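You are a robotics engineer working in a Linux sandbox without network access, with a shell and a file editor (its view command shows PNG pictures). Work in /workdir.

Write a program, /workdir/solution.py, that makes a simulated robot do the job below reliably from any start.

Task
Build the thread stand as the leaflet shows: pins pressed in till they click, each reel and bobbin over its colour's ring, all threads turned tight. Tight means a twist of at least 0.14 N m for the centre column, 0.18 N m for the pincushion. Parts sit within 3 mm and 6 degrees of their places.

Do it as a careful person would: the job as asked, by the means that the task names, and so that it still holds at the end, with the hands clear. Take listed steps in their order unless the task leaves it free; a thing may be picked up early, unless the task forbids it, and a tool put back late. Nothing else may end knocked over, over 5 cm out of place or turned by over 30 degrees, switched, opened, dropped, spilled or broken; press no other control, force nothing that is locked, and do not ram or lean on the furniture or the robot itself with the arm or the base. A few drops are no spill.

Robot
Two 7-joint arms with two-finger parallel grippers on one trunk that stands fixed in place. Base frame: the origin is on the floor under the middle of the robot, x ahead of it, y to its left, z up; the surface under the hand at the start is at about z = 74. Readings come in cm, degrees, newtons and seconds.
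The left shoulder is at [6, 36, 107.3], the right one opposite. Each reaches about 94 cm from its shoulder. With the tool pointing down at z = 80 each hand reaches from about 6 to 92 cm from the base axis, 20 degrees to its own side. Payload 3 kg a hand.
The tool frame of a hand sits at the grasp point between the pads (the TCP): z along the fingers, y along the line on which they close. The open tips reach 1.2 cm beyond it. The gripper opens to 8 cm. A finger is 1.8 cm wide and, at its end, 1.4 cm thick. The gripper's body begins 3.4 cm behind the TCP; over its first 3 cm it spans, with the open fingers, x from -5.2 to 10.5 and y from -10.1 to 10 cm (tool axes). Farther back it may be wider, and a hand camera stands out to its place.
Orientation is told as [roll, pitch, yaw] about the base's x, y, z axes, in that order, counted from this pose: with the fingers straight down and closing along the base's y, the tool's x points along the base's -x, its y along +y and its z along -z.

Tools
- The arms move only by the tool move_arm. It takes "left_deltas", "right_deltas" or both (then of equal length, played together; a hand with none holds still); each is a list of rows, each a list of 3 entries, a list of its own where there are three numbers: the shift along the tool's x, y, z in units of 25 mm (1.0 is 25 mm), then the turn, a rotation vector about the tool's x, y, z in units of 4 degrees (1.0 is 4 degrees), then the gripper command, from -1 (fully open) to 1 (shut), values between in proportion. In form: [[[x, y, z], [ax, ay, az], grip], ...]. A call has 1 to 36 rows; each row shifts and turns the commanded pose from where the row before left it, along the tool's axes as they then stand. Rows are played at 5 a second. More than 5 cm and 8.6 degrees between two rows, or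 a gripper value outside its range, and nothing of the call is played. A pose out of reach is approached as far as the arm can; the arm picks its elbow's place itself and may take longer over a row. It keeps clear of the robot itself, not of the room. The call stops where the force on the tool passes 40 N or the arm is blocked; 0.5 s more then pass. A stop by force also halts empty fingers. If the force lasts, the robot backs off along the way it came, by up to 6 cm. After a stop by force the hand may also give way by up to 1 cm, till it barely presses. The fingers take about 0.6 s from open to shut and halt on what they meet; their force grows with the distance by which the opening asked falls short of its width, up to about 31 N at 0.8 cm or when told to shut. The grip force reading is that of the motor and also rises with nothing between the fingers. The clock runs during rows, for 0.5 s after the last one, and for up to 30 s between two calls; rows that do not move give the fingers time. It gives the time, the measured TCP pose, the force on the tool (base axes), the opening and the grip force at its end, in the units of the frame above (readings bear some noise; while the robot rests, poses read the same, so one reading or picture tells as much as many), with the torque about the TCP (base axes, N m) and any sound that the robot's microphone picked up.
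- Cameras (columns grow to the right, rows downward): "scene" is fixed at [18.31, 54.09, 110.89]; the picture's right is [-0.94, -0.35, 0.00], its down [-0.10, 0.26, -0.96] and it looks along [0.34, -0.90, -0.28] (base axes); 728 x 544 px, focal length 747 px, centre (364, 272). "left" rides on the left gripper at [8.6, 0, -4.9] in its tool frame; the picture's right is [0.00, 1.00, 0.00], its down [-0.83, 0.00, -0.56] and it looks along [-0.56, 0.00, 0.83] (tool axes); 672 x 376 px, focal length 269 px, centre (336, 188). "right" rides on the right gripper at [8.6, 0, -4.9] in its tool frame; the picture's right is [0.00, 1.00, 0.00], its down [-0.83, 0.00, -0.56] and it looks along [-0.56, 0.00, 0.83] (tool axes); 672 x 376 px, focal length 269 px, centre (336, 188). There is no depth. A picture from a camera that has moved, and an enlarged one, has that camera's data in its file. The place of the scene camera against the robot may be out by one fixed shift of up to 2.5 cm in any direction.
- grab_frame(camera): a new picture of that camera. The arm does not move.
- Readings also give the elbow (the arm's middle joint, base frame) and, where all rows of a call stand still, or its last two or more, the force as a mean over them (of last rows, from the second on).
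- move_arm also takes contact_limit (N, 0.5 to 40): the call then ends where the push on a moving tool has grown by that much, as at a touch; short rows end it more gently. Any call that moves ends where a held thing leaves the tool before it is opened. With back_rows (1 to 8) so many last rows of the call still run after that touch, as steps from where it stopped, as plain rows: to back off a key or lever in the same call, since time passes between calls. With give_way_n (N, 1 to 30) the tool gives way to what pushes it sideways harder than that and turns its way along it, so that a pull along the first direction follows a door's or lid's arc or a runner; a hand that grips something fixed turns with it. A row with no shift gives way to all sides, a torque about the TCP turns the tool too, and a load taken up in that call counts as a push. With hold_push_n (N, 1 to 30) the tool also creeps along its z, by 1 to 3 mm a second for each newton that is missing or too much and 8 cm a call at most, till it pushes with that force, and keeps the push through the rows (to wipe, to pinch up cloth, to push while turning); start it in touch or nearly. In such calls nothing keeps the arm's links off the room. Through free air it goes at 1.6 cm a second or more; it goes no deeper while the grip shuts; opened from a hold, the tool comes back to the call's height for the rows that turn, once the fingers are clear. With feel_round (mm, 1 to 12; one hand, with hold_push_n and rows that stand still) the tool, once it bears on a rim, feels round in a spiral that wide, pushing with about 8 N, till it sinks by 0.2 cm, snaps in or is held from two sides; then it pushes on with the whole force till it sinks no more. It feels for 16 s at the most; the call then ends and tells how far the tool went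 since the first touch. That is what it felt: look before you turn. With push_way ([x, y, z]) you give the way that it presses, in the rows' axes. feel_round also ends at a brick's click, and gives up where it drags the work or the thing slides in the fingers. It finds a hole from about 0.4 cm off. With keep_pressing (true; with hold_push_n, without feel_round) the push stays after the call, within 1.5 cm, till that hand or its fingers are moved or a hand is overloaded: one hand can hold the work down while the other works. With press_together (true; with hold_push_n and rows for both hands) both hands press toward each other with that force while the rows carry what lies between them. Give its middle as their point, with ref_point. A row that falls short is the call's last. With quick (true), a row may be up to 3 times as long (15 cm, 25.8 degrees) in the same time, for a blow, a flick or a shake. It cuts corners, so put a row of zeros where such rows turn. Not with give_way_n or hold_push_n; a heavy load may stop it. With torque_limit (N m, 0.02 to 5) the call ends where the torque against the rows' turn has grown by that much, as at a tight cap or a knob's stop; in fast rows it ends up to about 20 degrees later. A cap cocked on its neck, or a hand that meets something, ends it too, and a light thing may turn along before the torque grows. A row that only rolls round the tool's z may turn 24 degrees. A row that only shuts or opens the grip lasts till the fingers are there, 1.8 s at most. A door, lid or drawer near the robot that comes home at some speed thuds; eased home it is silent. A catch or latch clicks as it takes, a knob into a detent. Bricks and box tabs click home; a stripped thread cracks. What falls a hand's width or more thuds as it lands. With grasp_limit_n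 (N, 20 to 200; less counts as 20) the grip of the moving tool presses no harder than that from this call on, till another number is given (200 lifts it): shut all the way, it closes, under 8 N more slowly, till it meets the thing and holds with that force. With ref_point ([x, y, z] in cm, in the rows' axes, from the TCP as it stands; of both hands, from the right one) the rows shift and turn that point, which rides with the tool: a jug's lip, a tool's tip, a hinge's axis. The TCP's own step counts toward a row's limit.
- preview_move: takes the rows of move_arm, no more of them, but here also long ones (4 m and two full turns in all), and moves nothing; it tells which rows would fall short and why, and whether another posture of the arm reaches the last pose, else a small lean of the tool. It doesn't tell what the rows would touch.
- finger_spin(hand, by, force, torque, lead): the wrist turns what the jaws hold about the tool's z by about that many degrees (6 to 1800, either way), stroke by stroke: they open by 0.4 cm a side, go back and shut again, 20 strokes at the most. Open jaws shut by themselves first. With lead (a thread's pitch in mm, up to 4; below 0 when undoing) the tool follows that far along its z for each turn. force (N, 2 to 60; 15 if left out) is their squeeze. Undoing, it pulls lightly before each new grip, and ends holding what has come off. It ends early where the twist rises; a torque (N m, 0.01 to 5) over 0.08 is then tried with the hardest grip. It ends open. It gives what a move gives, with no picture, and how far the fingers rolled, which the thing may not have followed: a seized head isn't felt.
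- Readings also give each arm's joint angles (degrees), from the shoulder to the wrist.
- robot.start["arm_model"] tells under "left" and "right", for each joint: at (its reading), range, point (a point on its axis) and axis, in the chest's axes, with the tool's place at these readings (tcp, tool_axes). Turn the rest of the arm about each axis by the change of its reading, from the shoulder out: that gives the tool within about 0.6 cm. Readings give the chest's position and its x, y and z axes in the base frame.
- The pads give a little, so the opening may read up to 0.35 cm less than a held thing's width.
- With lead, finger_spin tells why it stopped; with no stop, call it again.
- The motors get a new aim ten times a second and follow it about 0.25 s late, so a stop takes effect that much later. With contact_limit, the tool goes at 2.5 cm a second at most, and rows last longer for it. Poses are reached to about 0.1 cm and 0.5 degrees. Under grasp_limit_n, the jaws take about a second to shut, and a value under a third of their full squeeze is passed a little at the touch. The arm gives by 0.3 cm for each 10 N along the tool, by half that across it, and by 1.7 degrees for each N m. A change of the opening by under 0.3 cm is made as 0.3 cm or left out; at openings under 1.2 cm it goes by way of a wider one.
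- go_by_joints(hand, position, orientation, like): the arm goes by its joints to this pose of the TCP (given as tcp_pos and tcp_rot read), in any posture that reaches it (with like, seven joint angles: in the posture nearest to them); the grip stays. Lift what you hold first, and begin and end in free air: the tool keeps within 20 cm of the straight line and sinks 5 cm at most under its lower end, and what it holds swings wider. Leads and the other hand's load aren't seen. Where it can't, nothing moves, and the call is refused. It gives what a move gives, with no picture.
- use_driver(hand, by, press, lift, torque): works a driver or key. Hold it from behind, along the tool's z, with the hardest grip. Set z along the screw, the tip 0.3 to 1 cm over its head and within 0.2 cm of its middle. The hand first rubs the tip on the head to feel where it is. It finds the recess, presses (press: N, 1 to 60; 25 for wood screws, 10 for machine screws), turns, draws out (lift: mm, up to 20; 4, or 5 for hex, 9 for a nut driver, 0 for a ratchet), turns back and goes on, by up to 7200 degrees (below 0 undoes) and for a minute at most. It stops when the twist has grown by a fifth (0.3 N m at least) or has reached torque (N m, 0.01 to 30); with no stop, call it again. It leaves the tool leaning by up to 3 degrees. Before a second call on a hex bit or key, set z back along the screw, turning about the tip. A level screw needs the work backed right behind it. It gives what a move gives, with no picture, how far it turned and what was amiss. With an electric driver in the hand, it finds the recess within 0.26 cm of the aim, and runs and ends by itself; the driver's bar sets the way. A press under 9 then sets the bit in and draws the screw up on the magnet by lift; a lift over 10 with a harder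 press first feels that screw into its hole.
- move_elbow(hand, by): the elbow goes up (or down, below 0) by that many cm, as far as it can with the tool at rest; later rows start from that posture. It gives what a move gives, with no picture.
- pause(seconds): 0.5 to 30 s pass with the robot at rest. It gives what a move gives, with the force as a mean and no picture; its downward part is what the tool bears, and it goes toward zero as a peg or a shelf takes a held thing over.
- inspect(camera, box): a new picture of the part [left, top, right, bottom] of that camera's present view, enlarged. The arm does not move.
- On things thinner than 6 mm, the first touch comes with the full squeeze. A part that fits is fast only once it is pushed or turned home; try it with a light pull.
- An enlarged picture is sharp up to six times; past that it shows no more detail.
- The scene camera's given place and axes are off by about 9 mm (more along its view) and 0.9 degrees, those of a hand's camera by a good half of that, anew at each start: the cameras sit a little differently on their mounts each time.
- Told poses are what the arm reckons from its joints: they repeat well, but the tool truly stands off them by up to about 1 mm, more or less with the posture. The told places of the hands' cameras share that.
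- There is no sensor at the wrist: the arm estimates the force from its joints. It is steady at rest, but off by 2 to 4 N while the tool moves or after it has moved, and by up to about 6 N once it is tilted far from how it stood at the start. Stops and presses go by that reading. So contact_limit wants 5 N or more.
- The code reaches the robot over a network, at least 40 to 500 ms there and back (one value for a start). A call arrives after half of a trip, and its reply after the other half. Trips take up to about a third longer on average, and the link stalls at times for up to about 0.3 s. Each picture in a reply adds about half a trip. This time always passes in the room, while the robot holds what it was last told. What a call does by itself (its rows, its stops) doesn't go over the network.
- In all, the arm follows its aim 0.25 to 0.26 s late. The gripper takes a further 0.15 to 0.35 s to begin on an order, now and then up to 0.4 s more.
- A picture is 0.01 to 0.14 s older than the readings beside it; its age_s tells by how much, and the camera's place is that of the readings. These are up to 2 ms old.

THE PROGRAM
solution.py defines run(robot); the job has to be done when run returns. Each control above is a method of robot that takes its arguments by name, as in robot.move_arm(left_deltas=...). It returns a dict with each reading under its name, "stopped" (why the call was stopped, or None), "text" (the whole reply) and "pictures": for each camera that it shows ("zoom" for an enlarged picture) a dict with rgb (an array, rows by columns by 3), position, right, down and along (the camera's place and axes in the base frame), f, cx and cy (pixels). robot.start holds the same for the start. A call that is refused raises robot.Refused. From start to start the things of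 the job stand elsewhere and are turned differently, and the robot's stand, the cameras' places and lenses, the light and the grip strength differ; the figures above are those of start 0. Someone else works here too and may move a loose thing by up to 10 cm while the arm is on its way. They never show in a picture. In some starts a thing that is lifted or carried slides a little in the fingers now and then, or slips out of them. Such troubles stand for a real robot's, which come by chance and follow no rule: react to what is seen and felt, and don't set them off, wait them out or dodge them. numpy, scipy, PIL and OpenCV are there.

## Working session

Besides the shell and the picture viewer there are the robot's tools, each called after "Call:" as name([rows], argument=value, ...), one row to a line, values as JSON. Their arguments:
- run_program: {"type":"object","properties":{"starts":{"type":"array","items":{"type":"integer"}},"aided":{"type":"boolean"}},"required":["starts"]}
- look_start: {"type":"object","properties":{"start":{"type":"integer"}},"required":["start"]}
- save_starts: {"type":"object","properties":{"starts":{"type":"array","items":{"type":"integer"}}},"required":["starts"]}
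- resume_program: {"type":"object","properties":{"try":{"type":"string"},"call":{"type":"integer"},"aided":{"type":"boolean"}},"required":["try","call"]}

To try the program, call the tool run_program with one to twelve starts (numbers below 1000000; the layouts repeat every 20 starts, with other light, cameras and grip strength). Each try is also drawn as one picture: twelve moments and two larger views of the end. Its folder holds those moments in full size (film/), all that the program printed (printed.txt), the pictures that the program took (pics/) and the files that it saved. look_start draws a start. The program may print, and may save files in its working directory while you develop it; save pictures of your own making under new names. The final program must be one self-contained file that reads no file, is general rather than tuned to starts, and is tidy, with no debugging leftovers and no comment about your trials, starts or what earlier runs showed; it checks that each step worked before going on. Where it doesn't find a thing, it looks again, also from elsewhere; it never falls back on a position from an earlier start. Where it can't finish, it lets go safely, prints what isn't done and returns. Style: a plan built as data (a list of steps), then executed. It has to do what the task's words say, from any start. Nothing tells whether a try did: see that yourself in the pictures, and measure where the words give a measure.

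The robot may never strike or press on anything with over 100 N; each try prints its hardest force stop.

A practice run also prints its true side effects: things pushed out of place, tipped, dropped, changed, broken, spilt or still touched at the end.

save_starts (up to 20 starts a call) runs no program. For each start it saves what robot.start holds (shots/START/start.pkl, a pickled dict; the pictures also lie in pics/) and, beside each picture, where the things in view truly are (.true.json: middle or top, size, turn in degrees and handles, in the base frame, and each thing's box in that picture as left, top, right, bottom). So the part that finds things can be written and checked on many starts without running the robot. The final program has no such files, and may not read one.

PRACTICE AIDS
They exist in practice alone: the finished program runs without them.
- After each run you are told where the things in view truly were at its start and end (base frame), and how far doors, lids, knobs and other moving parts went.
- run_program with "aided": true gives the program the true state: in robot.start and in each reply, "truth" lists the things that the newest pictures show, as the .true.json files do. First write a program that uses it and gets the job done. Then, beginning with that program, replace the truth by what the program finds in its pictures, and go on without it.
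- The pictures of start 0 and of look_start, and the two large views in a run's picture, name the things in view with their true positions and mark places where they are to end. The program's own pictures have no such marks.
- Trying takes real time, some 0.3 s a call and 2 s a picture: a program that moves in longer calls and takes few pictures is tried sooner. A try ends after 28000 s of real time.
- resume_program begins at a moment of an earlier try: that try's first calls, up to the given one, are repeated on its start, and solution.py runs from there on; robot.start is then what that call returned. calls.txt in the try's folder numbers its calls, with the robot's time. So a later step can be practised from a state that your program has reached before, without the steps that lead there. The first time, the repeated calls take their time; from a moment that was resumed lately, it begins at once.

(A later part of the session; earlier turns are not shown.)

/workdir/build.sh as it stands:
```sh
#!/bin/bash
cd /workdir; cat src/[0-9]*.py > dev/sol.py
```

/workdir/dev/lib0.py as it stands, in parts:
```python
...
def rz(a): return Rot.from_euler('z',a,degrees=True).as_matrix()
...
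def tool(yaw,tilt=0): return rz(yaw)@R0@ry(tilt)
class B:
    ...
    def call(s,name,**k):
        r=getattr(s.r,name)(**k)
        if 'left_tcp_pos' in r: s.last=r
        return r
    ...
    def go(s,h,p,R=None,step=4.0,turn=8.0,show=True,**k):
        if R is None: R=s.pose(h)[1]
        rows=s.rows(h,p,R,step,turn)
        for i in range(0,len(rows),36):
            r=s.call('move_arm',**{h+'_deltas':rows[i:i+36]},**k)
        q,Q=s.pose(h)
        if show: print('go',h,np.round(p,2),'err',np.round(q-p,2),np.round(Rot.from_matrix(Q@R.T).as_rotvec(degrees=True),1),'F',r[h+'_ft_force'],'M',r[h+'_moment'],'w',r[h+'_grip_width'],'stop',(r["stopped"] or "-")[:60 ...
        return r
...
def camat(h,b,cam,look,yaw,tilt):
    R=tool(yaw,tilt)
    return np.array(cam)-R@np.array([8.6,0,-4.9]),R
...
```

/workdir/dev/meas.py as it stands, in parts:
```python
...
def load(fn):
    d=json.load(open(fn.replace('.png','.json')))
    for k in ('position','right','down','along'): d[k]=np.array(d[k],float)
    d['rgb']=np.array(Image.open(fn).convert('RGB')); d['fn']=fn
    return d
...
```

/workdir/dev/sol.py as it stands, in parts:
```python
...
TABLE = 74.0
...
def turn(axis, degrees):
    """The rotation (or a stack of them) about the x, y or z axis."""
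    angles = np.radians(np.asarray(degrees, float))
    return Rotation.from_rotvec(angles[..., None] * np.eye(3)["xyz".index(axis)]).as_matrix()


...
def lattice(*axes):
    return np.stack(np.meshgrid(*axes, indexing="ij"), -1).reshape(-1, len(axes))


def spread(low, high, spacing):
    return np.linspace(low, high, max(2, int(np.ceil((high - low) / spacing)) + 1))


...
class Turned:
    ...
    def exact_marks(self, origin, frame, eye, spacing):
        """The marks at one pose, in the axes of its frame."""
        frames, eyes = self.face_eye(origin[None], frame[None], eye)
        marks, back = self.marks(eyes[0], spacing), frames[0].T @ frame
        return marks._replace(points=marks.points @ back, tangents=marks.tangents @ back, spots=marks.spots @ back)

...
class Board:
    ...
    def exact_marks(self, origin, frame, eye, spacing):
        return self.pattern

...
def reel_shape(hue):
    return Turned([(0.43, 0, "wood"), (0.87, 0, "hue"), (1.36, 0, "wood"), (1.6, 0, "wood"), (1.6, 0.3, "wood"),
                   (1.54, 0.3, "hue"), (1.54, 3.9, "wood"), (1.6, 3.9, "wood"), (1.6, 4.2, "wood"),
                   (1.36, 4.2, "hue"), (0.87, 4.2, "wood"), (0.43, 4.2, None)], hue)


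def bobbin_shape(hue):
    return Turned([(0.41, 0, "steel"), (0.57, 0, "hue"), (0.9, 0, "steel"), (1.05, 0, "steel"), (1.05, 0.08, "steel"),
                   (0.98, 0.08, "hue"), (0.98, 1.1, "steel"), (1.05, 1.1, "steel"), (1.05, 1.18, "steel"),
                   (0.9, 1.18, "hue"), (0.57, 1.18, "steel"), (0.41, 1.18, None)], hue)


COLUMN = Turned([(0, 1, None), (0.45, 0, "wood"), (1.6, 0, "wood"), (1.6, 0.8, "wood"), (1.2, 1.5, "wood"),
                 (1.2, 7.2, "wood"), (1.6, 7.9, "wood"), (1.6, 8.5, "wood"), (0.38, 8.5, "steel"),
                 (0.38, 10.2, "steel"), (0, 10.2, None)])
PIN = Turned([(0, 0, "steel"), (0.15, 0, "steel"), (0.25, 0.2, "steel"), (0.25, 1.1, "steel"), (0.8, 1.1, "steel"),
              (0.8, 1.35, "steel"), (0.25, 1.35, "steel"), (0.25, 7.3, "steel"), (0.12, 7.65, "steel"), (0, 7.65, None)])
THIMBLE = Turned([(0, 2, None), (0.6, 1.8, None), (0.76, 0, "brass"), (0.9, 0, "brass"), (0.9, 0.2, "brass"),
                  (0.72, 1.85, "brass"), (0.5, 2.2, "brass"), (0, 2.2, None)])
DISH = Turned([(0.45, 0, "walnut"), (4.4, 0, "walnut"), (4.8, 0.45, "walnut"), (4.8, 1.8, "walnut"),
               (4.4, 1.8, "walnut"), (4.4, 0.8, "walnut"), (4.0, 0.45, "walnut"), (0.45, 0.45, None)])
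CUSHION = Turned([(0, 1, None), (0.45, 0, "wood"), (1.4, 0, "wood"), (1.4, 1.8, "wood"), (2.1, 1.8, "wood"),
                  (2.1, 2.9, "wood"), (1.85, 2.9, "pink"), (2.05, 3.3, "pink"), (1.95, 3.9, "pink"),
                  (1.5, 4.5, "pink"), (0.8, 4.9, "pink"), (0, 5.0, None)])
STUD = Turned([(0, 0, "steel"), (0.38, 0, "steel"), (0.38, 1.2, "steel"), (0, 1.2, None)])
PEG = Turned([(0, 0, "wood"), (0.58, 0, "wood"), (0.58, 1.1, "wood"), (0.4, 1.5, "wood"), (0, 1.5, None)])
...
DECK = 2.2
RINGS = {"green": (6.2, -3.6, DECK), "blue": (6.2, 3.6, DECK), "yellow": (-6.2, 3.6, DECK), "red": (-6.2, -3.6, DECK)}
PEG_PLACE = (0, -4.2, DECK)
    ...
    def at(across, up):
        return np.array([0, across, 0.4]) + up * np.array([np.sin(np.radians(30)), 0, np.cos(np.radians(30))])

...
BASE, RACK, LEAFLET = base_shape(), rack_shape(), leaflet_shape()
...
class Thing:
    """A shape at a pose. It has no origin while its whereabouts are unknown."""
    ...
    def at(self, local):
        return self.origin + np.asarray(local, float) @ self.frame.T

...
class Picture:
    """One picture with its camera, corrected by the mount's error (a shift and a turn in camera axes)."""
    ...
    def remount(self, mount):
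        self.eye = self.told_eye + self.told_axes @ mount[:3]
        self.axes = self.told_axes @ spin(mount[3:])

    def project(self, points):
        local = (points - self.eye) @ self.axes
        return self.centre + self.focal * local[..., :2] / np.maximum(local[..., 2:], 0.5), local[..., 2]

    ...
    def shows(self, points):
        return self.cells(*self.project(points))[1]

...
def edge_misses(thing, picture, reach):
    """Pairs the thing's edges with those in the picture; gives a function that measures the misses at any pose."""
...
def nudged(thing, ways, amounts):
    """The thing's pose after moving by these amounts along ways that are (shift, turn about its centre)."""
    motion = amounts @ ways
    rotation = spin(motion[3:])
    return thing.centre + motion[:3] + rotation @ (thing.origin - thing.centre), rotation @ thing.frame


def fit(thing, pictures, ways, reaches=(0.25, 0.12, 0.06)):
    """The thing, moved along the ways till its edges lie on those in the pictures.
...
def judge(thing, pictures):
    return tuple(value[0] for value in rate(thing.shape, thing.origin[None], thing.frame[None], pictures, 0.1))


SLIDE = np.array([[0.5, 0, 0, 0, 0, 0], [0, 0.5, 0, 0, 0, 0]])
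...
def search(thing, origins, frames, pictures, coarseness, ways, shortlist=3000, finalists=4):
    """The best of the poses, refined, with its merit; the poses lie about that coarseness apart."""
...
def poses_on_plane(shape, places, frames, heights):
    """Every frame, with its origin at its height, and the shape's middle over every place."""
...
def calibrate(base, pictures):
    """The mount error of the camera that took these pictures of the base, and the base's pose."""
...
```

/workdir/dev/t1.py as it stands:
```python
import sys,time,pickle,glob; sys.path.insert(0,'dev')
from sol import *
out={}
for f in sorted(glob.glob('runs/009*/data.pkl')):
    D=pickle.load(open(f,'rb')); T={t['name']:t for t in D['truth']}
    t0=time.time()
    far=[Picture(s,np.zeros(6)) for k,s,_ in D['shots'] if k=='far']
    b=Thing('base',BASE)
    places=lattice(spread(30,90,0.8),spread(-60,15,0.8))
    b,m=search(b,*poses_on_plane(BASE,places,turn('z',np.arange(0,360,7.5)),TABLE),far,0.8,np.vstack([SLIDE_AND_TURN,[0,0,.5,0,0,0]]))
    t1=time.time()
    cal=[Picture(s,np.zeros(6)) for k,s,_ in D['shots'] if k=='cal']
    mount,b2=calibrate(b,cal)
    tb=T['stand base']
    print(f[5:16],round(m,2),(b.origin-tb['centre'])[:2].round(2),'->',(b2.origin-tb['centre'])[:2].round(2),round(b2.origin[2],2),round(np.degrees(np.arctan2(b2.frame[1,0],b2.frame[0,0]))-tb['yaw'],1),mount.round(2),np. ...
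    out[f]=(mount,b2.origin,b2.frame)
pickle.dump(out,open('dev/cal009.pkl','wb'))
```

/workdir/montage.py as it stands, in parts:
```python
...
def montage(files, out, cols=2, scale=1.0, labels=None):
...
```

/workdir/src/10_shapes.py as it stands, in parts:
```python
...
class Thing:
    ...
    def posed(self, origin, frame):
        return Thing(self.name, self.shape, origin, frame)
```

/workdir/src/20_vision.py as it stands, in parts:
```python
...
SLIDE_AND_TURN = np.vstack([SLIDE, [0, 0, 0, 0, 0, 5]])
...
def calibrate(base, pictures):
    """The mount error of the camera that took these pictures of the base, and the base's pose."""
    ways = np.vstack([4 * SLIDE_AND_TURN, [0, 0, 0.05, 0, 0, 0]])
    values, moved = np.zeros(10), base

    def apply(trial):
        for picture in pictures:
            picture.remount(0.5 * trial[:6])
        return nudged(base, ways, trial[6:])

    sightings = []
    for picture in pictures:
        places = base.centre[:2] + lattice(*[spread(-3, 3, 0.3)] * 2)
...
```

```bash
cd /workdir; python3 - <<'E'
s=open('src/20_vision.py').read()
s=s.replace('''    ways = np.vstack([4 * SLIDE_AND_TURN, [0, 0, 0.05, 0, 0, 0]])
    values, moved = np.zeros(10), base
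''','''    base = base.posed(np.append(base.origin[:2], TABLE), base.frame)
    ways = np.vstack([4 * SLIDE_AND_TURN, [0, 0, 0.02, 0, 0, 0]])
    values = np.zeros(10)
''')
open('src/20_vision.py','w').write(s)
E
./build.sh; python3 dev/t1.py; ls runs/00[2-8]*/pics | grep -c zoom; cat montage.py
```

```text
009_start20 0.98 [0.17 0.7 ] -> [-0.06 -0.04] 74.01 0.1 [-0.21 -0.2  -0.66 -0.34 -0.65 -0.33] [0.98 1.   3.  ] 2.2 0.6
009_start21 0.86 [0.19 0.56] -> [-0.04  0.14] 74.0 -0.6 [-0.34 -0.2  -0.2  -0.01 -0.14 -0.14] [0.98 1.   3.  ] 1.4 0.4
009_start22 0.72 [ 0.08 -0.83] -> [-0.04 -0.09] 74.02 -0.1 [ 0.48  0.09 -1.38 -0.34 -0.28  0.15] [0.96 1.   3.  ] 1.4 0.5
009_start23 0.86 [ 0.1  -0.48] -> [-0.1   0.13] 74.0 0.3 [ 0.42 -0.23  0.04  0.05  0.16 -0.23] [0.98 1.   3.  ] 1.6 0.6
009_start24 0.97 [ 0.64 -0.7 ] -> [-0.15  0.02] 73.98 -0.9 [ 0.4  -0.54 -0.42  0.29  0.09  0.03] [0.98 1.   3.  ] 1.4 0.5
009_start25 0.98 [-0.12 -0.15] -> [-0.1   0.19] 74.0 -0.5 [ 0.15 -0.09  0.03 -0.12  0.14  0.16] [0.99 1.   3.  ] 1.4 0.5
009_start26 0.98 [-0.41  0.58] -> [0.02 0.06] 74.02 -0.5 [-0.52  0.38  0.15 -0.02 -0.06 -0.13] [0.99 1.   3.  ] 1.8 0.7
009_start27 0.89 [0.42 0.46] -> [ 0.04 -0.01] 74.02 -0.3 [-0.12 -0.   -0.26  0.41 -0.31  0.08] [0.98 1.   3.  ] 1.7 0.6
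009_start28 0.81 [ 0.32 -0.52] -> [ 0.08 -0.23] 74.02 -0.1 [ 0.24  0.44 -1.08  0.25  0.11  0.44] [0.99 1.   3.  ] 1.7 0.7
009_start29 0.99 [ 0.39 -0.57] -> [-0.11  0.03] 74.01 0.7 [ 0.49 -0.32  0.59  0.78  0.12 -0.02] [0.99 1.   3.  ] 1.7 0.7
106
import sys
from PIL import Image, ImageDraw
def montage(files, out, cols=2, scale=1.0, labels=None):
    ims=[Image.open(f).convert('RGB') if isinstance(f,str) else f for f in files]
    ims=[im.resize((int(im.width*scale),int(im.height*scale)),Image.LANCZOS) for im in ims]
    w=max(i.width for i in ims); h=max(i.height for i in ims)
    rows=(len(ims)+cols-1)//cols
    M=Image.new('RGB',(w*cols,h*rows))
    for k,im in enumerate(ims):
        M.paste(im,((k%cols)*w,(k//cols)*h))
        lab=labels[k] if labels else (files[k] if isinstance(files[k],str) else str(k))
        d=ImageDraw.Draw(M); d.rectangle([(k%cols)*w,(k//cols)*h,(k%cols)*w+6*len(lab[-40:])+4,(k//cols)*h+12],fill=(0,0,0)); d.text(((k%cols)*w+2,(k//cols)*h),lab[-40:],fill=(255,255,0))
    M.save(out)
if __name__=='__main__':
    montage(sys.argv[4:],sys.argv[1],int(sys.argv[2]),float(sys.argv[3]))
```

```bash
cd /workdir; cat > dev/t2.py <<'E'
import sys,time,pickle,glob; sys.path.insert(0,'dev')
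from sol import *
C=pickle.load(open('dev/cal009.pkl','rb'))
for f in sorted(glob.glob('runs/009*/data.pkl')):
    D=pickle.load(open(f,'rb')); mount,o,fr=C[f]
    base=Thing('b',BASE,o,fr)
    pics=[Picture(s,mount) for k,s,_ in D['shots']]
    pics=[p for p in pics if p.shows(base.at(list(RINGS.values()))).sum()>=2]
    f0=[p.focal for p in pics]
    ways=np.vstack([4*SLIDE_AND_TURN,[0,0,0.02,0,0,0]])
    res=[]
    for usef in (0,1):
        v=np.zeros(11); v[:6]=2*mount
        def apply(t):
            for p,ff in zip(pics,f0):
                p.remount(0.5*t[:6]); p.focal=ff*(1+usef*0.03*t[10])
            return nudged(base,ways,t[6:10])
        for reach in (0.25,0.12,0.06,0.06):
            moved=base.posed(*apply(v)); pairs=[edge_misses(moved,p,reach) for p in pics]
            def am(t):
                pose=apply(t); return np.concatenate([t]+[0.5*m(*pose) for m in pairs])
            r=least_squares(am,v,max_nfev=30); v=r.x
        res.append((np.round(0.5*v[:6],2),round(3*v[10],2),round(r.cost,1)))
    print(f[5:16],len(pics),mount.round(2),*res[0],*res[1], D['shots'][0][1]['f'])
E
python3 dev/t2.py
```

```text
009_start20 11 [-0.21 -0.2  -0.66 -0.34 -0.65 -0.33] [-0.19 -0.23 -0.68 -0.43 -0.69 -0.21] 0.0 48.0 [-0.19 -0.23 -0.69 -0.43 -0.69 -0.21] 0.05 48.0 268.8
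009_start21 11 [-0.34 -0.2  -0.2  -0.01 -0.14 -0.14] [-0.34 -0.23 -0.2  -0.08 -0.14 -0.3 ] 0.0 106.4 [-0.34 -0.24 -0.25 -0.11 -0.14 -0.3 ] 0.22 106.4 268.8
009_start22 11 [ 0.48  0.09 -1.38 -0.34 -0.28  0.15] [ 0.45  0.15 -1.45 -0.27 -0.23 -0.02] 0.0 81.5 [ 0.45  0.15 -1.43 -0.27 -0.22 -0.02] -0.08 81.4 268.8
009_start23 11 [ 0.42 -0.23  0.04  0.05  0.16 -0.23] [ 0.42 -0.2   0.05  0.08  0.15 -0.4 ] 0.0 50.7 [ 0.42 -0.22 -0.04  0.05  0.14 -0.4 ] 0.39 47.5 268.8
009_start24 11 [ 0.4  -0.54 -0.42  0.29  0.09  0.03] [ 0.25 -0.57 -0.41  0.22  0.42 -0.49] 0.0 87.6 [ 0.25 -0.58 -0.46  0.21  0.42 -0.49] 0.18 86.9 268.8
009_start25 11 [ 0.15 -0.09  0.03 -0.12  0.14  0.16] [ 0.09 -0.1   0.04 -0.16  0.28 -0.29] 0.0 92.0 [ 0.09 -0.1   0.07 -0.15  0.28 -0.29] -0.13 91.7 268.8
009_start26 11 [-0.52  0.38  0.15 -0.02 -0.06 -0.13] [-0.54  0.41  0.12  0.   -0.01 -0.18] 0.0 78.7 [-0.54  0.4   0.05 -0.02 -0.01 -0.18] 0.28 77.4 268.8
009_start27 11 [-0.12 -0.   -0.26  0.41 -0.31  0.08] [-0.09  0.01 -0.28  0.42 -0.39  0.21] 0.0 37.4 [-0.09  0.01 -0.23  0.44 -0.39  0.21] -0.21 37.1 268.8
009_start28 11 [ 0.24  0.44 -1.08  0.25  0.11  0.44] [ 0.21  0.48 -1.12  0.33  0.19  0.25] 0.0 102.2 [ 0.21  0.49 -1.09  0.33  0.19  0.25] -0.11 102.3 268.8
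009_start29 11 [ 0.49 -0.32  0.59  0.78  0.12 -0.02] [ 0.51 -0.32  0.57  0.73  0.06  0.18] 0.0 113.7 [ 0.51 -0.32  0.55  0.72  0.06  0.18] 0.11 113.5 268.8
```

```bash
cd /workdir; cat > solution.py <<'E'
import sys; sys.path.insert(0,'/workdir/dev')
from lib0 import *
def run(robot):
    b=B(robot); h='right'; th={}; shots=[]
    def note(r):
        for t in r.get('truth',[]): th[(t['name'],tuple(t['centre']))]=t
    def shot(tag,cam,yaw,tilt,zoom=None):
        p,R=camat(h,b,cam,None,yaw,tilt)
        rows=b.rows(h,p,R)+[[[0,0,0],[0,0,0],1]]*3
        for i in range(0,len(rows),36): b.call('move_arm',right_deltas=rows[i:i+36])
        if zoom is None: r=b.call('grab_frame',camera=h); f=r['pictures'][h]
        else: r=b.call('inspect',camera=h,box=zoom); f=r['pictures']['zoom']
        note(r); shots.append((tag,f,b.pose(h)))
    note(robot.start)
    b.go('left',[36,48,108],tool(0),show=False)
    b.g[h]=1
    shot('far',(38,-38,112),0,-3); shot('far',(38,-5,112),0,-3)
    pins=[t['centre'] for t in th.values() if t['name']=='reel pin']; rx_,ry_,_=np.mean(pins,0)
    for x,z,tilt,ys in [(-13,101,30,(5,-18,-41)),(-3,102,15,(-41,-18,5))]:
        for y in ys: shot('near',(rx_+x,ry_+y,z),0,tilt)
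    Bc=np.array([t['centre'] for t in th.values() if t['name']=='stand base'][0]); Bc[2]=76.2
    def aimed(tag,P,d,yaw,tilt,z):
        R=tool(yaw,tilt); al=R@np.array([-.5625,0,.8268])
        shot(tag,np.array(P)-al*d,yaw,tilt,[int(336-336/z),int(188-188/z),int(336+336/z),int(188+188/z)])
    for yaw,tilt,d,z in [(-70,-5,22,1.5),(0,20,30,2),(80,-5,22,1.5)]:
        aimed('cal',Bc,d,yaw,tilt,z)
    if DETAIL:
        T={t['name']:t for t in th.values()}
        yb=T['stand base']['yaw']
        peg=Bc+rz(yb)@np.array([0,-4.2,0.7])
        for name,P,z in [('peg',peg,6),('stud',Bc+[0,0,.6],6)]+[(n,T[n]['centre'],z) for n,z in [('centre column',3.2),('reel pin',3.2),('thimble',6),('button dish',3),('pincushion',4)] if n in T]+[('rack',(rx_,ry_,75),1.6)]:
            for yaw,tilt in [(-20,-20),(50,5)]:
                aimed(name,P,21,yaw,tilt,z)
        shot('leaflet',(rx_-12,ry_-30,104),0,-25); shot('leaflet',(rx_-10,ry_-5,104),-30,-20)
    pickle.dump(dict(truth=list(th.values()),shots=shots,start={k:v for k,v in robot.start.items()}),open('data.pkl','wb'))
DETAIL=True
E
python3 - <<'E'
import json,glob
for s in range(10,20):
    names=set()
    for f in glob.glob(f'/workdir/shots/{s}/pics/*.true.json'):
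        d=json.load(open(f)); d=d if isinstance(d,list) else d.get('things',d)
        for t in d:
            if t['name'] in('pincushion','thimble','centre column','button dish','stand base'): names.add((t['name'][:5],tuple(t['centre'][:2])))
    print(s,sorted(names))
E
```

```text
10 [('butto', (62.3, -40.7)), ('centr', (41.2, -32.1)), ('stand', (56.0, -21.5)), ('thimb', (70.3, -23.8))]
11 [('butto', (57.1, -57.6)), ('centr', (47.9, -22.6)), ('stand', (63.4, -35.0)), ('thimb', (43.0, -42.7))]
12 [('butto', (71.9, -57.2)), ('centr', (47.7, -56.7)), ('stand', (67.0, -35.6)), ('thimb', (57.1, -51.7))]
13 [('butto', (64.6, -44.4)), ('centr', (51.1, -44.3)), ('stand', (61.0, -26.5)), ('thimb', (58.3, -53.3))]
14 [('butto', (71.2, -50.9)), ('centr', (84.0, -36.7)), ('stand', (68.2, -27.1)), ('thimb', (54.0, -19.0))]
15 [('butto', (69.7, -53.1)), ('centr', (43.6, -39.7)), ('stand', (58.7, -29.3)), ('thimb', (62.9, -40.6))]
16 [('butto', (60.5, -45.5)), ('centr', (47.9, -51.6)), ('stand', (53.4, -26.7)), ('thimb', (69.7, -48.2))]
17 [('butto', (57.0, -50.5)), ('centr', (47.6, -39.1)), ('stand', (55.0, -25.8)), ('thimb', (40.6, -27.9))]
18 [('butto', (58.7, -39.0)), ('centr', (70.4, -31.4)), ('stand', (54.1, -19.6)), ('thimb', (65.6, -18.9))]
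19 [('butto', (51.6, -44.3)), ('centr', (61.7, -13.3)), ('stand', (46.0, -21.5)), ('thimb', (57.7, -32.4))]
```

Call:
run_program(starts=[30], aided=true)

```text
start 30: the program ran to its end; ended at 83 s after 55 calls; force stops 0; side effects: none; picture: runs/010_start30/film.png
truly, at the start (base frame, cm): stand base middle [56.0, -21.5, 75.8], turned -90.0 degrees; red reel middle [45.5, -3.8, 76.1], turned -34.0 degrees; red bobbin middle [40.7, 12.6, 74.6], turned 10.0 degrees; yellow reel middle [42.4, -19.5, 76.1], turned 69.0 degrees; yellow bobbin middle [67.2, -15.1, 74.6], turned 165.0 degrees; blue reel middle [54.8, 6.2, 76.1], turned -95.0 degrees; blue bobbin middle [55.0, 11.6, 74.6], turned 177.0 degrees; green reel middle [66.4, -28.8, 76.1], turned -179.0 degrees; green bobbin middle [50.7, -47.0, 74.6], turned -104.0 degrees; thimble middle [70.3, -23.8, 75.1], turned 74.0 degrees; button dish middle [62.3, -40.7, 74.9], turned -52.0 degrees; reel pin middle [59.5, 8.5, 78.4], turned 90.0 degrees; reel pin middle [59.5, 3.5, 78.4], turned 90.0 degrees; reel pin middle [59.5, -1.5, 78.4], turned 90.0 degrees; reel pin middle [59.5, -6.5, 78.4], turned 90.0 degrees; centre column middle [41.2, -32.1, 75.6], turned -12.0 degrees
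truly, at the end (base frame, cm): stand base middle [56.0, -21.5, 75.8], turned -90.0 degrees; red reel middle [45.5, -3.8, 76.1], turned -34.0 degrees; red bobbin middle [40.7, 12.6, 74.6], turned 10.0 degrees; yellow reel middle [42.4, -19.5, 76.1], turned 69.0 degrees; yellow bobbin middle [67.2, -15.1, 74.6], turned 165.0 degrees; blue reel middle [54.8, 6.2, 76.1], turned -95.0 degrees; blue bobbin middle [55.0, 11.6, 74.6], turned 177.0 degrees; green reel middle [66.4, -28.8, 76.1], turned -179.0 degrees; green bobbin middle [50.7, -47.0, 74.6], turned -104.0 degrees; thimble middle [70.3, -23.8, 75.1], turned 74.0 degrees; button dish middle [62.3, -40.7, 74.9], turned -52.0 degrees; reel pin middle [59.5, 8.5, 78.4], turned 90.0 degrees; reel pin middle [59.5, 3.5, 78.4], turned 90.0 degrees; reel pin middle [59.5, -1.5, 78.4], turned 90.0 degrees; reel pin middle [59.5, -6.5, 78.4], turned 90.0 degrees; centre column middle [41.2, -32.1, 75.6], turned -12.0 degrees
```

```bash
cd /workdir; sed -i 's/^DETAIL=True/DETAIL=False/' solution.py; cat > dev/common.py <<'E'
import sys,time,pickle,glob; sys.path.insert(0,'/workdir/dev'); sys.path.insert(0,'/workdir')
from sol import *
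from PIL import Image, ImageDraw
from montage import montage
def overlay(pic,things,scale=1,spacing=0.12,color=(0,255,0)):
    im=Image.fromarray(np.clip(pic.rgb,0,255).astype(np.uint8)).resize(tuple(int(v*scale) for v in pic.size),Image.LANCZOS); d=ImageDraw.Draw(im)
    for t in things:
        if t is None or t.origin is None: continue
        m=t.shape.exact_marks(t.origin,t.frame,pic.eye,spacing)
        px,dep=pic.project(t.at(m.points))
        for (u,v),w,z in zip((px+0.5)*scale,m.weights,dep):
            if z>1: d.rectangle([u-.5,v-.5,u+.5,v+.5],fill=color if w>0.9 else (255,0,255))
    return im
def truth_thing(t):
    n=t['name']; c=np.array(t['centre'],float)
    sh={'centre column':COLUMN,'reel pin':PIN,'thimble':THIMBLE,'button dish':DISH,'pincushion':CUSHION}.get(n)
    if n.endswith(' reel'): sh=reel_shape(n.split()[0])
    if n.endswith(' bobbin'): sh=bobbin_shape(n.split()[0])
    if sh is None: return None
    fr=turn('z',t['yaw'])@turn('y',t['tilt'])
    o=c-fr@sh.middle
    if t['tilt']==0 and abs(o[2]-74)<0.15: o[2]=74
    return Thing(n,sh,o,fr)
def joint_cal(base,pics,mount):
    pics=[p for p in pics if p.shows(base.at(list(RINGS.values()))).sum()>=2]
    ways=np.vstack([4*SLIDE_AND_TURN,[0,0,0.02,0,0,0]])
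    v=np.zeros(10); v[:6]=2*mount
    def apply(t):
        for p in pics: p.remount(0.5*t[:6])
        return nudged(base,ways,t[6:10])
    for reach in (0.25,0.12,0.06,0.06):
        moved=base.posed(*apply(v)); pairs=[edge_misses(moved,p,reach) for p in pics]
        def am(t):
            pose=apply(t); return np.concatenate([t]+[0.5*m(*pose) for m in pairs])
        v=least_squares(am,v,max_nfev=30).x
    return 0.5*v[:6],base.posed(*apply(v))
def load(f):
    import os
    D=pickle.load(open(f,'rb')); cf=f.replace('data.pkl','cal.pkl')
    if not os.path.exists(cf):
        far=[Picture(s,np.zeros(6)) for k,s,_ in D['shots'] if k=='far']
        places=lattice(spread(30,90,0.8),spread(-60,15,0.8))
        b,m=search(Thing('base',BASE),*poses_on_plane(BASE,places,turn('z',np.arange(0,360,7.5)),TABLE),far,0.8,np.vstack([SLIDE_AND_TURN,[0,0,.5,0,0,0]]))
        mount,b=calibrate(b,[Picture(s,np.zeros(6)) for k,s,_ in D['shots'] if k=='cal'])
        m2,b=joint_cal(b,[Picture(s,mount) for k,s,_ in D['shots']],mount)
        print(f,m,mount.round(2),m2.round(2))
        pickle.dump((m2,b.origin,b.frame),open(cf,'wb'))
    mount,o,fr=pickle.load(open(cf,'rb'))
    D['mount']=mount; D['base']=Thing('base',BASE,o,fr); D['pics']=[(k,Picture(s,mount)) for k,s,_ in D['shots']]
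    return D
E
cat > dev/t3.py <<'E'
from common import *
D=load('/workdir/runs/010_start30/data.pkl'); base=D['base']
T={t['name']:t for t in D['truth']}; print(T.keys())
things={n:truth_thing(t) for n,t in T.items()}
things['peg']=Thing('peg',PEG,base.at(PEG_PLACE),base.frame); things['stud']=Thing('stud',STUD,base.at((0,0,DECK)),base.frame)
ims={}
for n in ['peg','stud','centre column','reel pin','thimble','button dish','pincushion']:
    if n not in things: continue
    pics=[p for k,p in D['pics'] if k==n]
    th=fit(things[n],pics,SLIDE if n!='centre column' else SLIDE_AND_TURN)
    print(n,((th.origin-things[n].origin)@base.frame).round(2),np.round(judge(th,pics),2))
    ims[n]=[overlay(p,[th]) for p in pics]
montage(ims['peg']+ims['stud']+ims['centre column'],'/workdir/pics/a.png',2,1)
montage(ims['reel pin']+ims['thimble']+ims['button dish']+ims.get('pincushion',[]),'/workdir/pics/b.png',2,1)
E
cd dev; python3 t3.py
```

```text
/workdir/runs/010_start30/data.pkl 0.984297473425977 [-0.13 -0.3  -0.17 -0.09 -0.51  0.52] [-0.33 -0.23 -0.23 -0.08 -0.13 -0.06]
dict_keys(['stand base', 'red reel', 'red bobbin', 'yellow reel', 'yellow bobbin', 'blue reel', 'blue bobbin', 'green reel', 'green bobbin', 'thimble', 'button dish', 'reel pin', 'centre column'])
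peg [ 0.16 -0.21  0.  ] [0.11 0.87 2.  ]
stud [ 0.06 -0.02  0.  ] [0.75 0.94 2.  ]
centre column [0.27 0.01 0.  ] [0.72 0.97 1.93]
reel pin [0.08 0.05 0.  ] [0.62 0.53 1.27]
thimble [0.13 0.06 0.  ] [0.97 1.   1.08]
button dish [0.12 0.05 0.  ] [0.85 0.86 2.  ]
```

Call:
run_program(starts=[31,32,33,34,35,36,37,38,39], aided=true)

```text
start 31: the program ran to its end; ended at 32 s after 23 calls; force stops 0; side effects: none; picture: runs/011_start31/film.png
truly, at the start (base frame, cm): stand base middle [63.4, -35.0, 75.8], turned -113.0 degrees; red reel middle [47.7, -4.5, 76.1], turned -76.0 degrees; red bobbin middle [73.3, -54.8, 74.6], turned -4.0 degrees; yellow reel middle [39.3, 0.6, 76.1], turned -51.0 degrees; yellow bobbin middle [53.0, -2.4, 74.6], turned -139.0 degrees; blue reel middle [55.3, 4.9, 76.1], turned 152.0 degrees; blue bobbin middle [65.5, -13.7, 74.6], turned 120.0 degrees; green reel middle [50.2, -38.0, 76.1], turned 92.0 degrees; green bobbin middle [39.4, -25.7, 74.6], turned -145.0 degrees; thimble middle [42.9, -42.7, 75.1], turned -155.0 degrees; button dish middle [57.0, -57.6, 74.9], turned -175.0 degrees; reel pin middle [59.5, -1.5, 78.4], turned 90.0 degrees; reel pin middle [59.5, -6.5, 78.4], turned 90.0 degrees; reel pin middle [59.5, -11.5, 78.4], turned 90.0 degrees; reel pin middle [59.5, -16.5, 78.4], turned 90.0 degrees; centre column middle [47.9, -22.6, 75.6], turned -119.0 degrees
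truly, at the end (base frame, cm): stand base middle [63.4, -35.0, 75.8], turned -113.0 degrees; red reel middle [47.7, -4.5, 76.1], turned -76.0 degrees; red bobbin middle [73.3, -54.8, 74.6], turned -4.0 degrees; yellow reel middle [39.3, 0.6, 76.1], turned -51.0 degrees; yellow bobbin middle [53.0, -2.4, 74.6], turned -139.0 degrees; blue reel middle [55.3, 4.9, 76.1], turned 152.0 degrees; blue bobbin middle [65.5, -13.7, 74.6], turned 120.0 degrees; green reel middle [50.2, -38.0, 76.1], turned 92.0 degrees; green bobbin middle [39.4, -25.7, 74.6], turned -145.0 degrees; thimble middle [42.9, -42.7, 75.1], turned -155.0 degrees; reel pin middle [59.5, -1.5, 78.4], turned 90.0 degrees; reel pin middle [59.5, -6.5, 78.4], turned 90.0 degrees; reel pin middle [59.5, -11.5, 78.4], turned 90.0 degrees; reel pin middle [59.5, -16.5, 78.4], turned 90.0 degrees; centre column middle [47.9, -22.6, 75.6], turned -119.0 degrees; handle nut middle [55.0, 39.9, 86.7], turned -90.0 degrees

start 32: the program ran to its end; ended at 35 s after 23 calls; force stops 0; side effects: none; picture: runs/011_start32/film.png
truly, at the start (base frame, cm): stand base middle [67.0, -35.6, 75.8], turned -179.0 degrees; red reel middle [49.1, -11.7, 76.1], turned -117.0 degrees; red bobbin middle [58.4, -58.9, 74.6], turned 87.0 degrees; yellow reel middle [57.8, 0.1, 76.1], turned -77.0 degrees; yellow bobbin middle [74.5, -7.1, 74.6], turned -131.0 degrees; blue reel middle [69.4, -20.9, 76.1], turned 82.0 degrees; blue bobbin middle [52.3, -28.0, 74.6], turned 69.0 degrees; green reel middle [72.3, 5.2, 76.1], turned 66.0 degrees; green bobbin middle [53.4, -19.7, 74.6], turned 166.0 degrees; thimble middle [57.1, -51.7, 75.1], turned 167.0 degrees; button dish middle [71.9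, -57.2, 74.9], turned -177.0 degrees; reel pin middle [64.5, -1.5, 78.4], turned 90.0 degrees; reel pin middle [64.5, -6.5, 78.4], turned 90.0 degrees; reel pin middle [64.5, -11.5, 78.4], turned 90.0 degrees; reel pin middle [64.5, -16.5, 78.4], turned 90.0 degrees; centre column middle [47.7, -56.7, 75.6], turned 55.0 degrees
truly, at the end (base frame, cm): stand base middle [67.0, -35.6, 75.8], turned -179.0 degrees; red reel middle [49.1, -11.7, 76.1], turned -117.0 degrees; yellow reel middle [57.8, 0.1, 76.1], turned -77.0 degrees; yellow bobbin middle [74.5, -7.1, 74.6], turned -131.0 degrees; blue reel middle [69.4, -20.9, 76.1], turned 82.0 degrees; blue bobbin middle [52.3, -28.0, 74.6], turned 69.0 degrees; green reel middle [72.3, 5.2, 76.1], turned 66.0 degrees; green bobbin middle [53.4, -19.7, 74.6], turned 166.0 degrees; button dish middle [71.9, -57.2, 74.9], turned -177.0 degrees; reel pin middle [64.5, -1.5, 78.4], turned 90.0 degrees; reel pin middle [64.5, -6.5, 78.4], turned 90.0 degrees; reel pin middle [64.5, -11.5, 78.4], turned 90.0 degrees; reel pin middle [64.5, -16.5, 78.4], turned 90.0 degrees; pincushion middle [49.8, -37.2, 76.5], turned -75.0 degrees; leaflet middle [93.1, -27.8, 87.3], turned -103.0 degrees; handle nut middle [60.0, 39.9, 86.7], turned -90.0 degrees

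start 33: the program ran to its end; ended at 33 s after 23 calls; force stops 0; side effects: none; picture: runs/011_start33/film.png
truly, at the start (base frame, cm): stand base middle [61.0, -26.5, 75.8], turned -90.0 degrees; red reel middle [48.5, -17.6, 76.1], turned 157.0 degrees; red bobbin middle [74.4, -12.6, 74.6], turned 106.0 degrees; yellow reel middle [47.2, -1.4, 76.1], turned -69.0 degrees; yellow bobbin middle [58.1, -11.5, 74.6], turned 153.0 degrees; blue reel middle [51.0, 6.9, 76.1], turned -131.0 degrees; blue bobbin middle [48.1, -32.0, 74.6], turned -84.0 degrees; green reel middle [74.9, -6.8, 76.1], turned -65.0 degrees; green bobbin middle [69.8, -13.3, 74.6], turned 43.0 degrees; thimble middle [58.3, -53.3, 75.1], turned 92.0 degrees; button dish middle [64.6, -44.4, 74.9], turned 69.0 degrees; reel pin middle [64.5, 3.5, 78.4], turned 90.0 degrees; reel pin middle [64.5, -1.5, 78.4], turned 90.0 degrees; reel pin middle [64.5, -6.5, 78.4], turned 90.0 degrees; reel pin middle [64.5, -11.5, 78.4], turned 90.0 degrees; centre column middle [51.1, -44.3, 75.6], turned -90.0 degrees
truly, at the end (base frame, cm): stand base middle [61.0, -26.5, 75.8], turned -90.0 degrees; red reel middle [48.5, -17.6, 76.1], turned 157.0 degrees; red bobbin middle [74.4, -12.6, 74.6], turned 106.0 degrees; yellow reel middle [47.2, -1.4, 76.1], turned -69.0 degrees; yellow bobbin middle [58.1, -11.5, 74.6], turned 153.0 degrees; blue reel middle [51.0, 6.9, 76.1], turned -131.0 degrees; blue bobbin middle [48.1, -32.0, 74.6], turned -84.0 degrees; green reel middle [74.9, -6.8, 76.1], turned -65.0 degrees; green bobbin middle [69.8, -13.3, 74.6], turned 43.0 degrees; thimble middle [58.3, -53.3, 75.1], turned 92.0 degrees; button dish middle [64.6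, -44.4, 74.9], turned 69.0 degrees; reel pin middle [64.5, 3.5, 78.4], turned 90.0 degrees; reel pin middle [64.5, -1.5, 78.4], turned 90.0 degrees; reel pin middle [64.5, -6.5, 78.4], turned 90.0 degrees; reel pin middle [64.5, -11.5, 78.4], turned 90.0 degrees; centre column middle [51.1, -44.3, 75.6], turned -90.0 degrees

start 34: the program ran to its end; ended at 37 s after 23 calls; force stops 0; side effects: none; picture: runs/011_start34/film.png
truly, at the start (base frame, cm): stand base middle [68.3, -27.1, 75.8], turned -104.0 degrees; red reel middle [84.4, -27.8, 76.1], turned 159.0 degrees; red bobbin middle [86.7, -14.0, 74.6], turned 121.0 degrees; yellow reel middle [69.4, -0.1, 76.1], turned -161.0 degrees; yellow bobbin middle [71.2, -41.9, 74.6], turned -1.0 degrees; blue reel middle [80.6, -20.9, 76.1], turned 177.0 degrees; blue bobbin middle [61.0, 2.5, 74.6], turned 45.0 degrees; green reel middle [79.1, 5.9, 76.1], turned -106.0 degrees; green bobbin middle [55.7, -11.1, 74.6], turned 127.0 degrees; thimble middle [54.0, -19.0, 75.1], turned 138.0 degrees; button dish middle [71.2, -50.9, 74.9], turned -94.0 degrees; reel pin middle [74.5, 3.5, 78.4], turned 90.0 degrees; reel pin middle [74.5, -1.5, 78.4], turned 90.0 degrees; reel pin middle [74.5, -6.5, 78.4], turned 90.0 degrees; reel pin middle [74.5, -11.5, 78.4], turned 90.0 degrees; centre column middle [84.0, -36.7, 75.6], turned 51.0 degrees
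truly, at the end (base frame, cm): stand base middle [68.3, -27.1, 75.8], turned -104.0 degrees; red reel middle [84.4, -27.8, 76.1], turned 159.0 degrees; red bobbin middle [86.7, -14.0, 74.6], turned 121.0 degrees; yellow reel middle [69.4, -0.1, 76.1], turned -161.0 degrees; yellow bobbin middle [71.2, -41.9, 74.6], turned -1.0 degrees; blue reel middle [80.6, -20.9, 76.1], turned 177.0 degrees; blue bobbin middle [61.0, 2.5, 74.6], turned 45.0 degrees; green reel middle [79.1, 5.9, 76.1], turned -106.0 degrees; green bobbin middle [55.7, -11.1, 74.6], turned 127.0 degrees; thimble middle [54.0, -19.0, 75.1], turned 138.0 degrees; button dish middle [71.2, -50.9, 74.9], turned -94.0 degrees; reel pin middle [74.5, 3.5, 78.4], turned 90.0 degrees; reel pin middle [74.5, -1.5, 78.4], turned 90.0 degrees; reel pin middle [74.5, -6.5, 78.4], turned 90.0 degrees; reel pin middle [74.5, -11.5, 78.4], turned 90.0 degrees; centre column middle [84.0, -36.7, 75.6], turned 51.0 degrees

start 35: the program ran to its end; ended at 39 s after 23 calls; force stops 0; side effects: none; picture: runs/011_start35/film.png
truly, at the start (base frame, cm): stand base middle [58.7, -29.3, 75.8], turned 174.0 degrees; red reel middle [48.4, -12.1, 76.1], turned -85.0 degrees; red bobbin middle [44.2, -25.0, 74.6], turned 48.0 degrees; yellow reel middle [47.9, -3.1, 76.1], turned 114.0 degrees; yellow bobbin middle [42.1, -6.7, 74.6], turned -173.0 degrees; blue reel middle [68.6, -16.7, 76.1], turned 123.0 degrees; blue bobbin middle [42.8, -12.8, 74.6], turned -99.0 degrees; green reel middle [65.9, -3.2, 76.1], turned 27.0 degrees; green bobbin middle [56.2, -51.9, 74.6], turned -108.0 degrees; thimble middle [62.9, -40.6, 75.1], turned 22.0 degrees; button dish middle [69.7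, -53.0, 74.9], turned 81.0 degrees; reel pin middle [59.5, -1.5, 78.4], turned 90.0 degrees; reel pin middle [59.5, -6.5, 78.4], turned 90.0 degrees; reel pin middle [59.5, -11.5, 78.4], turned 90.0 degrees; reel pin middle [59.5, -16.5, 78.4], turned 90.0 degrees; centre column middle [43.6, -39.7, 75.6], turned 102.0 degrees
truly, at the end (base frame, cm): stand base middle [58.7, -29.3, 75.8], turned 174.0 degrees; red reel middle [48.4, -12.1, 76.1], turned -85.0 degrees; red bobbin middle [44.2, -25.0, 74.6], turned 48.0 degrees; yellow reel middle [47.9, -3.1, 76.1], turned 114.0 degrees; yellow bobbin middle [42.1, -6.7, 74.6], turned -173.0 degrees; blue reel middle [68.6, -16.7, 76.1], turned 123.0 degrees; blue bobbin middle [42.8, -12.8, 74.6], turned -99.0 degrees; green reel middle [65.9, -3.2, 76.1], turned 27.0 degrees; green bobbin middle [56.2, -51.9, 74.6], turned -108.0 degrees; thimble middle [62.9, -40.6, 75.1], turned 22.0 degrees; button dish middle [69.7, -53.0, 74.9], turned 81.0 degrees; reel pin middle [59.5, -1.5, 78.4], turned 90.0 degrees; reel pin middle [59.5, -6.5, 78.4], turned 90.0 degrees; reel pin middle [59.5, -11.5, 78.4], turned 90.0 degrees; reel pin middle [59.5, -16.5, 78.4], turned 90.0 degrees; centre column middle [43.6, -39.7, 75.6], turned 102.0 degrees

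start 36: the program ran to its end; ended at 46 s after 23 calls; force stops 0; side effects: none; picture: runs/011_start36/film.png
truly, at the start (base frame, cm): stand base middle [53.4, -26.7, 75.8], turned -93.0 degrees; red reel middle [70.8, -35.8, 76.1], turned 41.0 degrees; red bobbin middle [52.0, -13.6, 74.6], turned 66.0 degrees; yellow reel middle [52.2, -2.0, 76.1], turned 52.0 degrees; yellow bobbin middle [65.8, -26.1, 74.6], turned -102.0 degrees; blue reel middle [70.0, -2.5, 76.1], turned -140.0 degrees; blue bobbin middle [38.9, -43.8, 74.6], turned -178.0 degrees; green reel middle [44.3, -10.6, 76.1], turned 35.0 degrees; green bobbin middle [52.1, -48.0, 74.6], turned 169.0 degrees; thimble middle [69.7, -48.1, 75.1], turned 7.0 degrees; button dish middle [60.5, -45.5, 74.9], turned 88.0 degrees; reel pin middle [59.5, 3.5, 78.4], turned 90.0 degrees; reel pin middle [59.5, -1.5, 78.4], turned 90.0 degrees; reel pin middle [59.5, -6.5, 78.4], turned 90.0 degrees; reel pin middle [59.5, -11.5, 78.4], turned 90.0 degrees; centre column middle [47.9, -51.6, 75.6], turned 166.0 degrees
truly, at the end (base frame, cm): stand base middle [53.4, -26.7, 75.8], turned -93.0 degrees; red reel middle [70.8, -35.8, 76.1], turned 41.0 degrees; red bobbin middle [52.0, -13.6, 74.6], turned 66.0 degrees; yellow reel middle [52.2, -2.0, 76.1], turned 52.0 degrees; yellow bobbin middle [65.8, -26.1, 74.6], turned -102.0 degrees; blue reel middle [70.0, -2.5, 76.1], turned -140.0 degrees; blue bobbin middle [38.9, -43.8, 74.6], turned -178.0 degrees; green reel middle [44.3, -10.6, 76.1], turned 35.0 degrees; green bobbin middle [52.1, -48.0, 74.6], turned 169.0 degrees; thimble middle [69.7, -48.1, 75.1], turned 7.0 degrees; button dish middle [60.5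, -45.5, 74.9], turned 88.0 degrees; reel pin middle [59.5, 3.5, 78.4], turned 90.0 degrees; reel pin middle [59.5, -1.5, 78.4], turned 90.0 degrees; reel pin middle [59.5, -6.5, 78.4], turned 90.0 degrees; reel pin middle [59.5, -11.5, 78.4], turned 90.0 degrees; centre column middle [47.9, -51.6, 75.6], turned 166.0 degrees

start 37: the program ran to its end; ended at 34 s after 23 calls; force stops 0; side effects: none; picture: runs/011_start37/film.png
truly, at the start (base frame, cm): stand base middle [55.0, -25.8, 75.8], turned -91.0 degrees; red reel middle [76.3, 6.0, 76.1], turned 34.0 degrees; red bobbin middle [68.0, -40.6, 74.6], turned 21.0 degrees; yellow reel middle [70.5, 1.6, 76.1], turned 96.0 degrees; yellow bobbin middle [49.9, -2.8, 74.6], turned -119.0 degrees; blue reel middle [43.9, 4.2, 76.1], turned 131.0 degrees; blue bobbin middle [42.5, -20.9, 74.6], turned 27.0 degrees; green reel middle [67.9, -16.7, 76.1], turned 32.0 degrees; green bobbin middle [43.8, -12.5, 74.6], turned -131.0 degrees; thimble middle [40.6, -27.9, 75.1], turned -100.0 degrees; button dish middle [57.0, -50.5, 74.9], turned 172.0 degrees; reel pin middle [59.5, 3.5, 78.4], turned 90.0 degrees; reel pin middle [59.5, -1.5, 78.4], turned 90.0 degrees; reel pin middle [59.5, -6.5, 78.4], turned 90.0 degrees; reel pin middle [59.5, -11.5, 78.4], turned 90.0 degrees; centre column middle [47.6, -39.1, 75.6], turned 147.0 degrees
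truly, at the end (base frame, cm): stand base middle [55.0, -25.8, 75.8], turned -91.0 degrees; red reel middle [76.3, 6.0, 76.1], turned 34.0 degrees; red bobbin middle [68.0, -40.6, 74.6], turned 21.0 degrees; yellow reel middle [70.5, 1.6, 76.1], turned 96.0 degrees; yellow bobbin middle [49.9, -2.8, 74.6], turned -119.0 degrees; blue reel middle [43.9, 4.2, 76.1], turned 131.0 degrees; blue bobbin middle [42.5, -20.9, 74.6], turned 27.0 degrees; green reel middle [67.9, -16.7, 76.1], turned 32.0 degrees; green bobbin middle [43.8, -12.5, 74.6], turned -131.0 degrees; thimble middle [40.6, -27.9, 75.1], turned -100.0 degrees; button dish middle [57.0, -50.5, 74.9], turned 172.0 degrees; reel pin middle [59.5, 3.5, 78.4], turned 90.0 degrees; reel pin middle [59.5, -1.5, 78.4], turned 90.0 degrees; reel pin middle [59.5, -6.5, 78.4], turned 90.0 degrees; reel pin middle [59.5, -11.5, 78.4], turned 90.0 degrees; centre column middle [47.6, -39.1, 75.6], turned 147.0 degrees

start 38: the program ran to its end; ended at 35 s after 23 calls; force stops 0; side effects: none; picture: runs/011_start38/film.png
truly, at the start (base frame, cm): stand base middle [54.1, -19.6, 75.8], turned -87.0 degrees; red reel middle [48.8, -1.7, 76.1], turned -18.0 degrees; red bobbin middle [52.7, -48.8, 74.6], turned -23.0 degrees; yellow reel middle [66.6, 8.0, 76.1], turned 76.0 degrees; yellow bobbin middle [63.9, -11.0, 74.6], turned -172.0 degrees; blue reel middle [54.7, 3.8, 76.1], turned -91.0 degrees; blue bobbin middle [70.3, -19.1, 74.6], turned 46.0 degrees; green reel middle [43.0, 8.5, 76.1], turned 157.0 degrees; green bobbin middle [41.9, -30.3, 74.6], turned 60.0 degrees; thimble middle [65.7, -18.9, 75.1], turned 149.0 degrees; button dish middle [58.7, -39.0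, 74.9], turned -63.0 degrees; reel pin middle [59.5, 8.5, 78.4], turned 90.0 degrees; reel pin middle [59.5, 3.5, 78.4], turned 90.0 degrees; reel pin middle [59.5, -1.5, 78.4], turned 90.0 degrees; reel pin middle [59.5, -6.5, 78.4], turned 90.0 degrees; centre column middle [70.4, -31.4, 75.6], turned -117.0 degrees
truly, at the end (base frame, cm): stand base middle [54.1, -19.6, 75.8], turned -87.0 degrees; red reel middle [48.8, -1.7, 76.1], turned -18.0 degrees; red bobbin middle [52.7, -48.8, 74.6], turned -23.0 degrees; yellow reel middle [66.6, 8.0, 76.1], turned 76.0 degrees; yellow bobbin middle [63.9, -11.0, 74.6], turned -172.0 degrees; blue reel middle [54.7, 3.8, 76.1], turned -91.0 degrees; blue bobbin middle [70.3, -19.1, 74.6], turned 46.0 degrees; green reel middle [43.0, 8.5, 76.1], turned 157.0 degrees; green bobbin middle [41.9, -30.3, 74.6], turned 60.0 degrees; thimble middle [65.7, -18.9, 75.1], turned 149.0 degrees; button dish middle [58.7, -39.0, 74.9], turned -63.0 degrees; reel pin middle [59.5, 8.5, 78.4], turned 90.0 degrees; reel pin middle [59.5, 3.5, 78.4], turned 90.0 degrees; reel pin middle [59.5, -1.5, 78.4], turned 90.0 degrees; reel pin middle [59.5, -6.5, 78.4], turned 90.0 degrees; centre column middle [70.4, -31.4, 75.6], turned -117.0 degrees

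start 39: the program ran to its end; ended at 33 s after 23 calls; force stops 0; side effects: none; picture: runs/011_start39/film.png
truly, at the start (base frame, cm): stand base middle [46.0, -21.5, 75.8], turned -90.0 degrees; red reel middle [35.6, -40.2, 76.1], turned -103.0 degrees; red bobbin middle [31.8, -15.3, 74.6], turned -158.0 degrees; yellow reel middle [38.0, -6.3, 76.1], turned -68.0 degrees; yellow bobbin middle [32.3, -21.9, 74.6], turned -143.0 degrees; blue reel middle [44.0, -1.1, 76.1], turned 119.0 degrees; blue bobbin middle [32.8, -45.4, 74.6], turned 31.0 degrees; green reel middle [57.8, 2.7, 76.1], turned 129.0 degrees; green bobbin middle [40.3, -34.2, 74.6], turned -5.0 degrees; thimble middle [57.7, -32.4, 75.1], turned -148.0 degrees; button dish middle [51.6, -44.3, 74.9], turned -142.0 degrees; reel pin middle [49.5, 8.5, 78.4], turned 90.0 degrees; reel pin middle [49.5, 3.5, 78.4], turned 90.0 degrees; reel pin middle [49.5, -1.5, 78.4], turned 90.0 degrees; reel pin middle [49.5, -6.5, 78.4], turned 90.0 degrees; centre column middle [61.7, -13.3, 75.6], turned 48.0 degrees
truly, at the end (base frame, cm): stand base middle [46.0, -21.5, 75.8], turned -90.0 degrees; red reel middle [35.6, -40.2, 76.1], turned -103.0 degrees; red bobbin middle [31.8, -15.3, 74.6], turned -158.0 degrees; yellow reel middle [38.0, -6.3, 76.1], turned -68.0 degrees; yellow bobbin middle [32.3, -21.9, 74.6], turned -143.0 degrees; blue reel middle [44.0, -1.1, 76.1], turned 119.0 degrees; blue bobbin middle [32.8, -45.4, 74.6], turned 31.0 degrees; green reel middle [57.8, 2.7, 76.1], turned 129.0 degrees; green bobbin middle [40.3, -34.2, 74.6], turned -5.0 degrees; thimble middle [57.7, -32.4, 75.1], turned -148.0 degrees; button dish middle [51.6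, -44.3, 74.9], turned -142.0 degrees; reel pin middle [49.5, 8.5, 78.4], turned 90.0 degrees; reel pin middle [49.5, 3.5, 78.4], turned 90.0 degrees; reel pin middle [49.5, -1.5, 78.4], turned 90.0 degrees; reel pin middle [49.5, -6.5, 78.4], turned 90.0 degrees; centre column middle [61.7, -13.3, 75.6], turned 48.0 degrees
```

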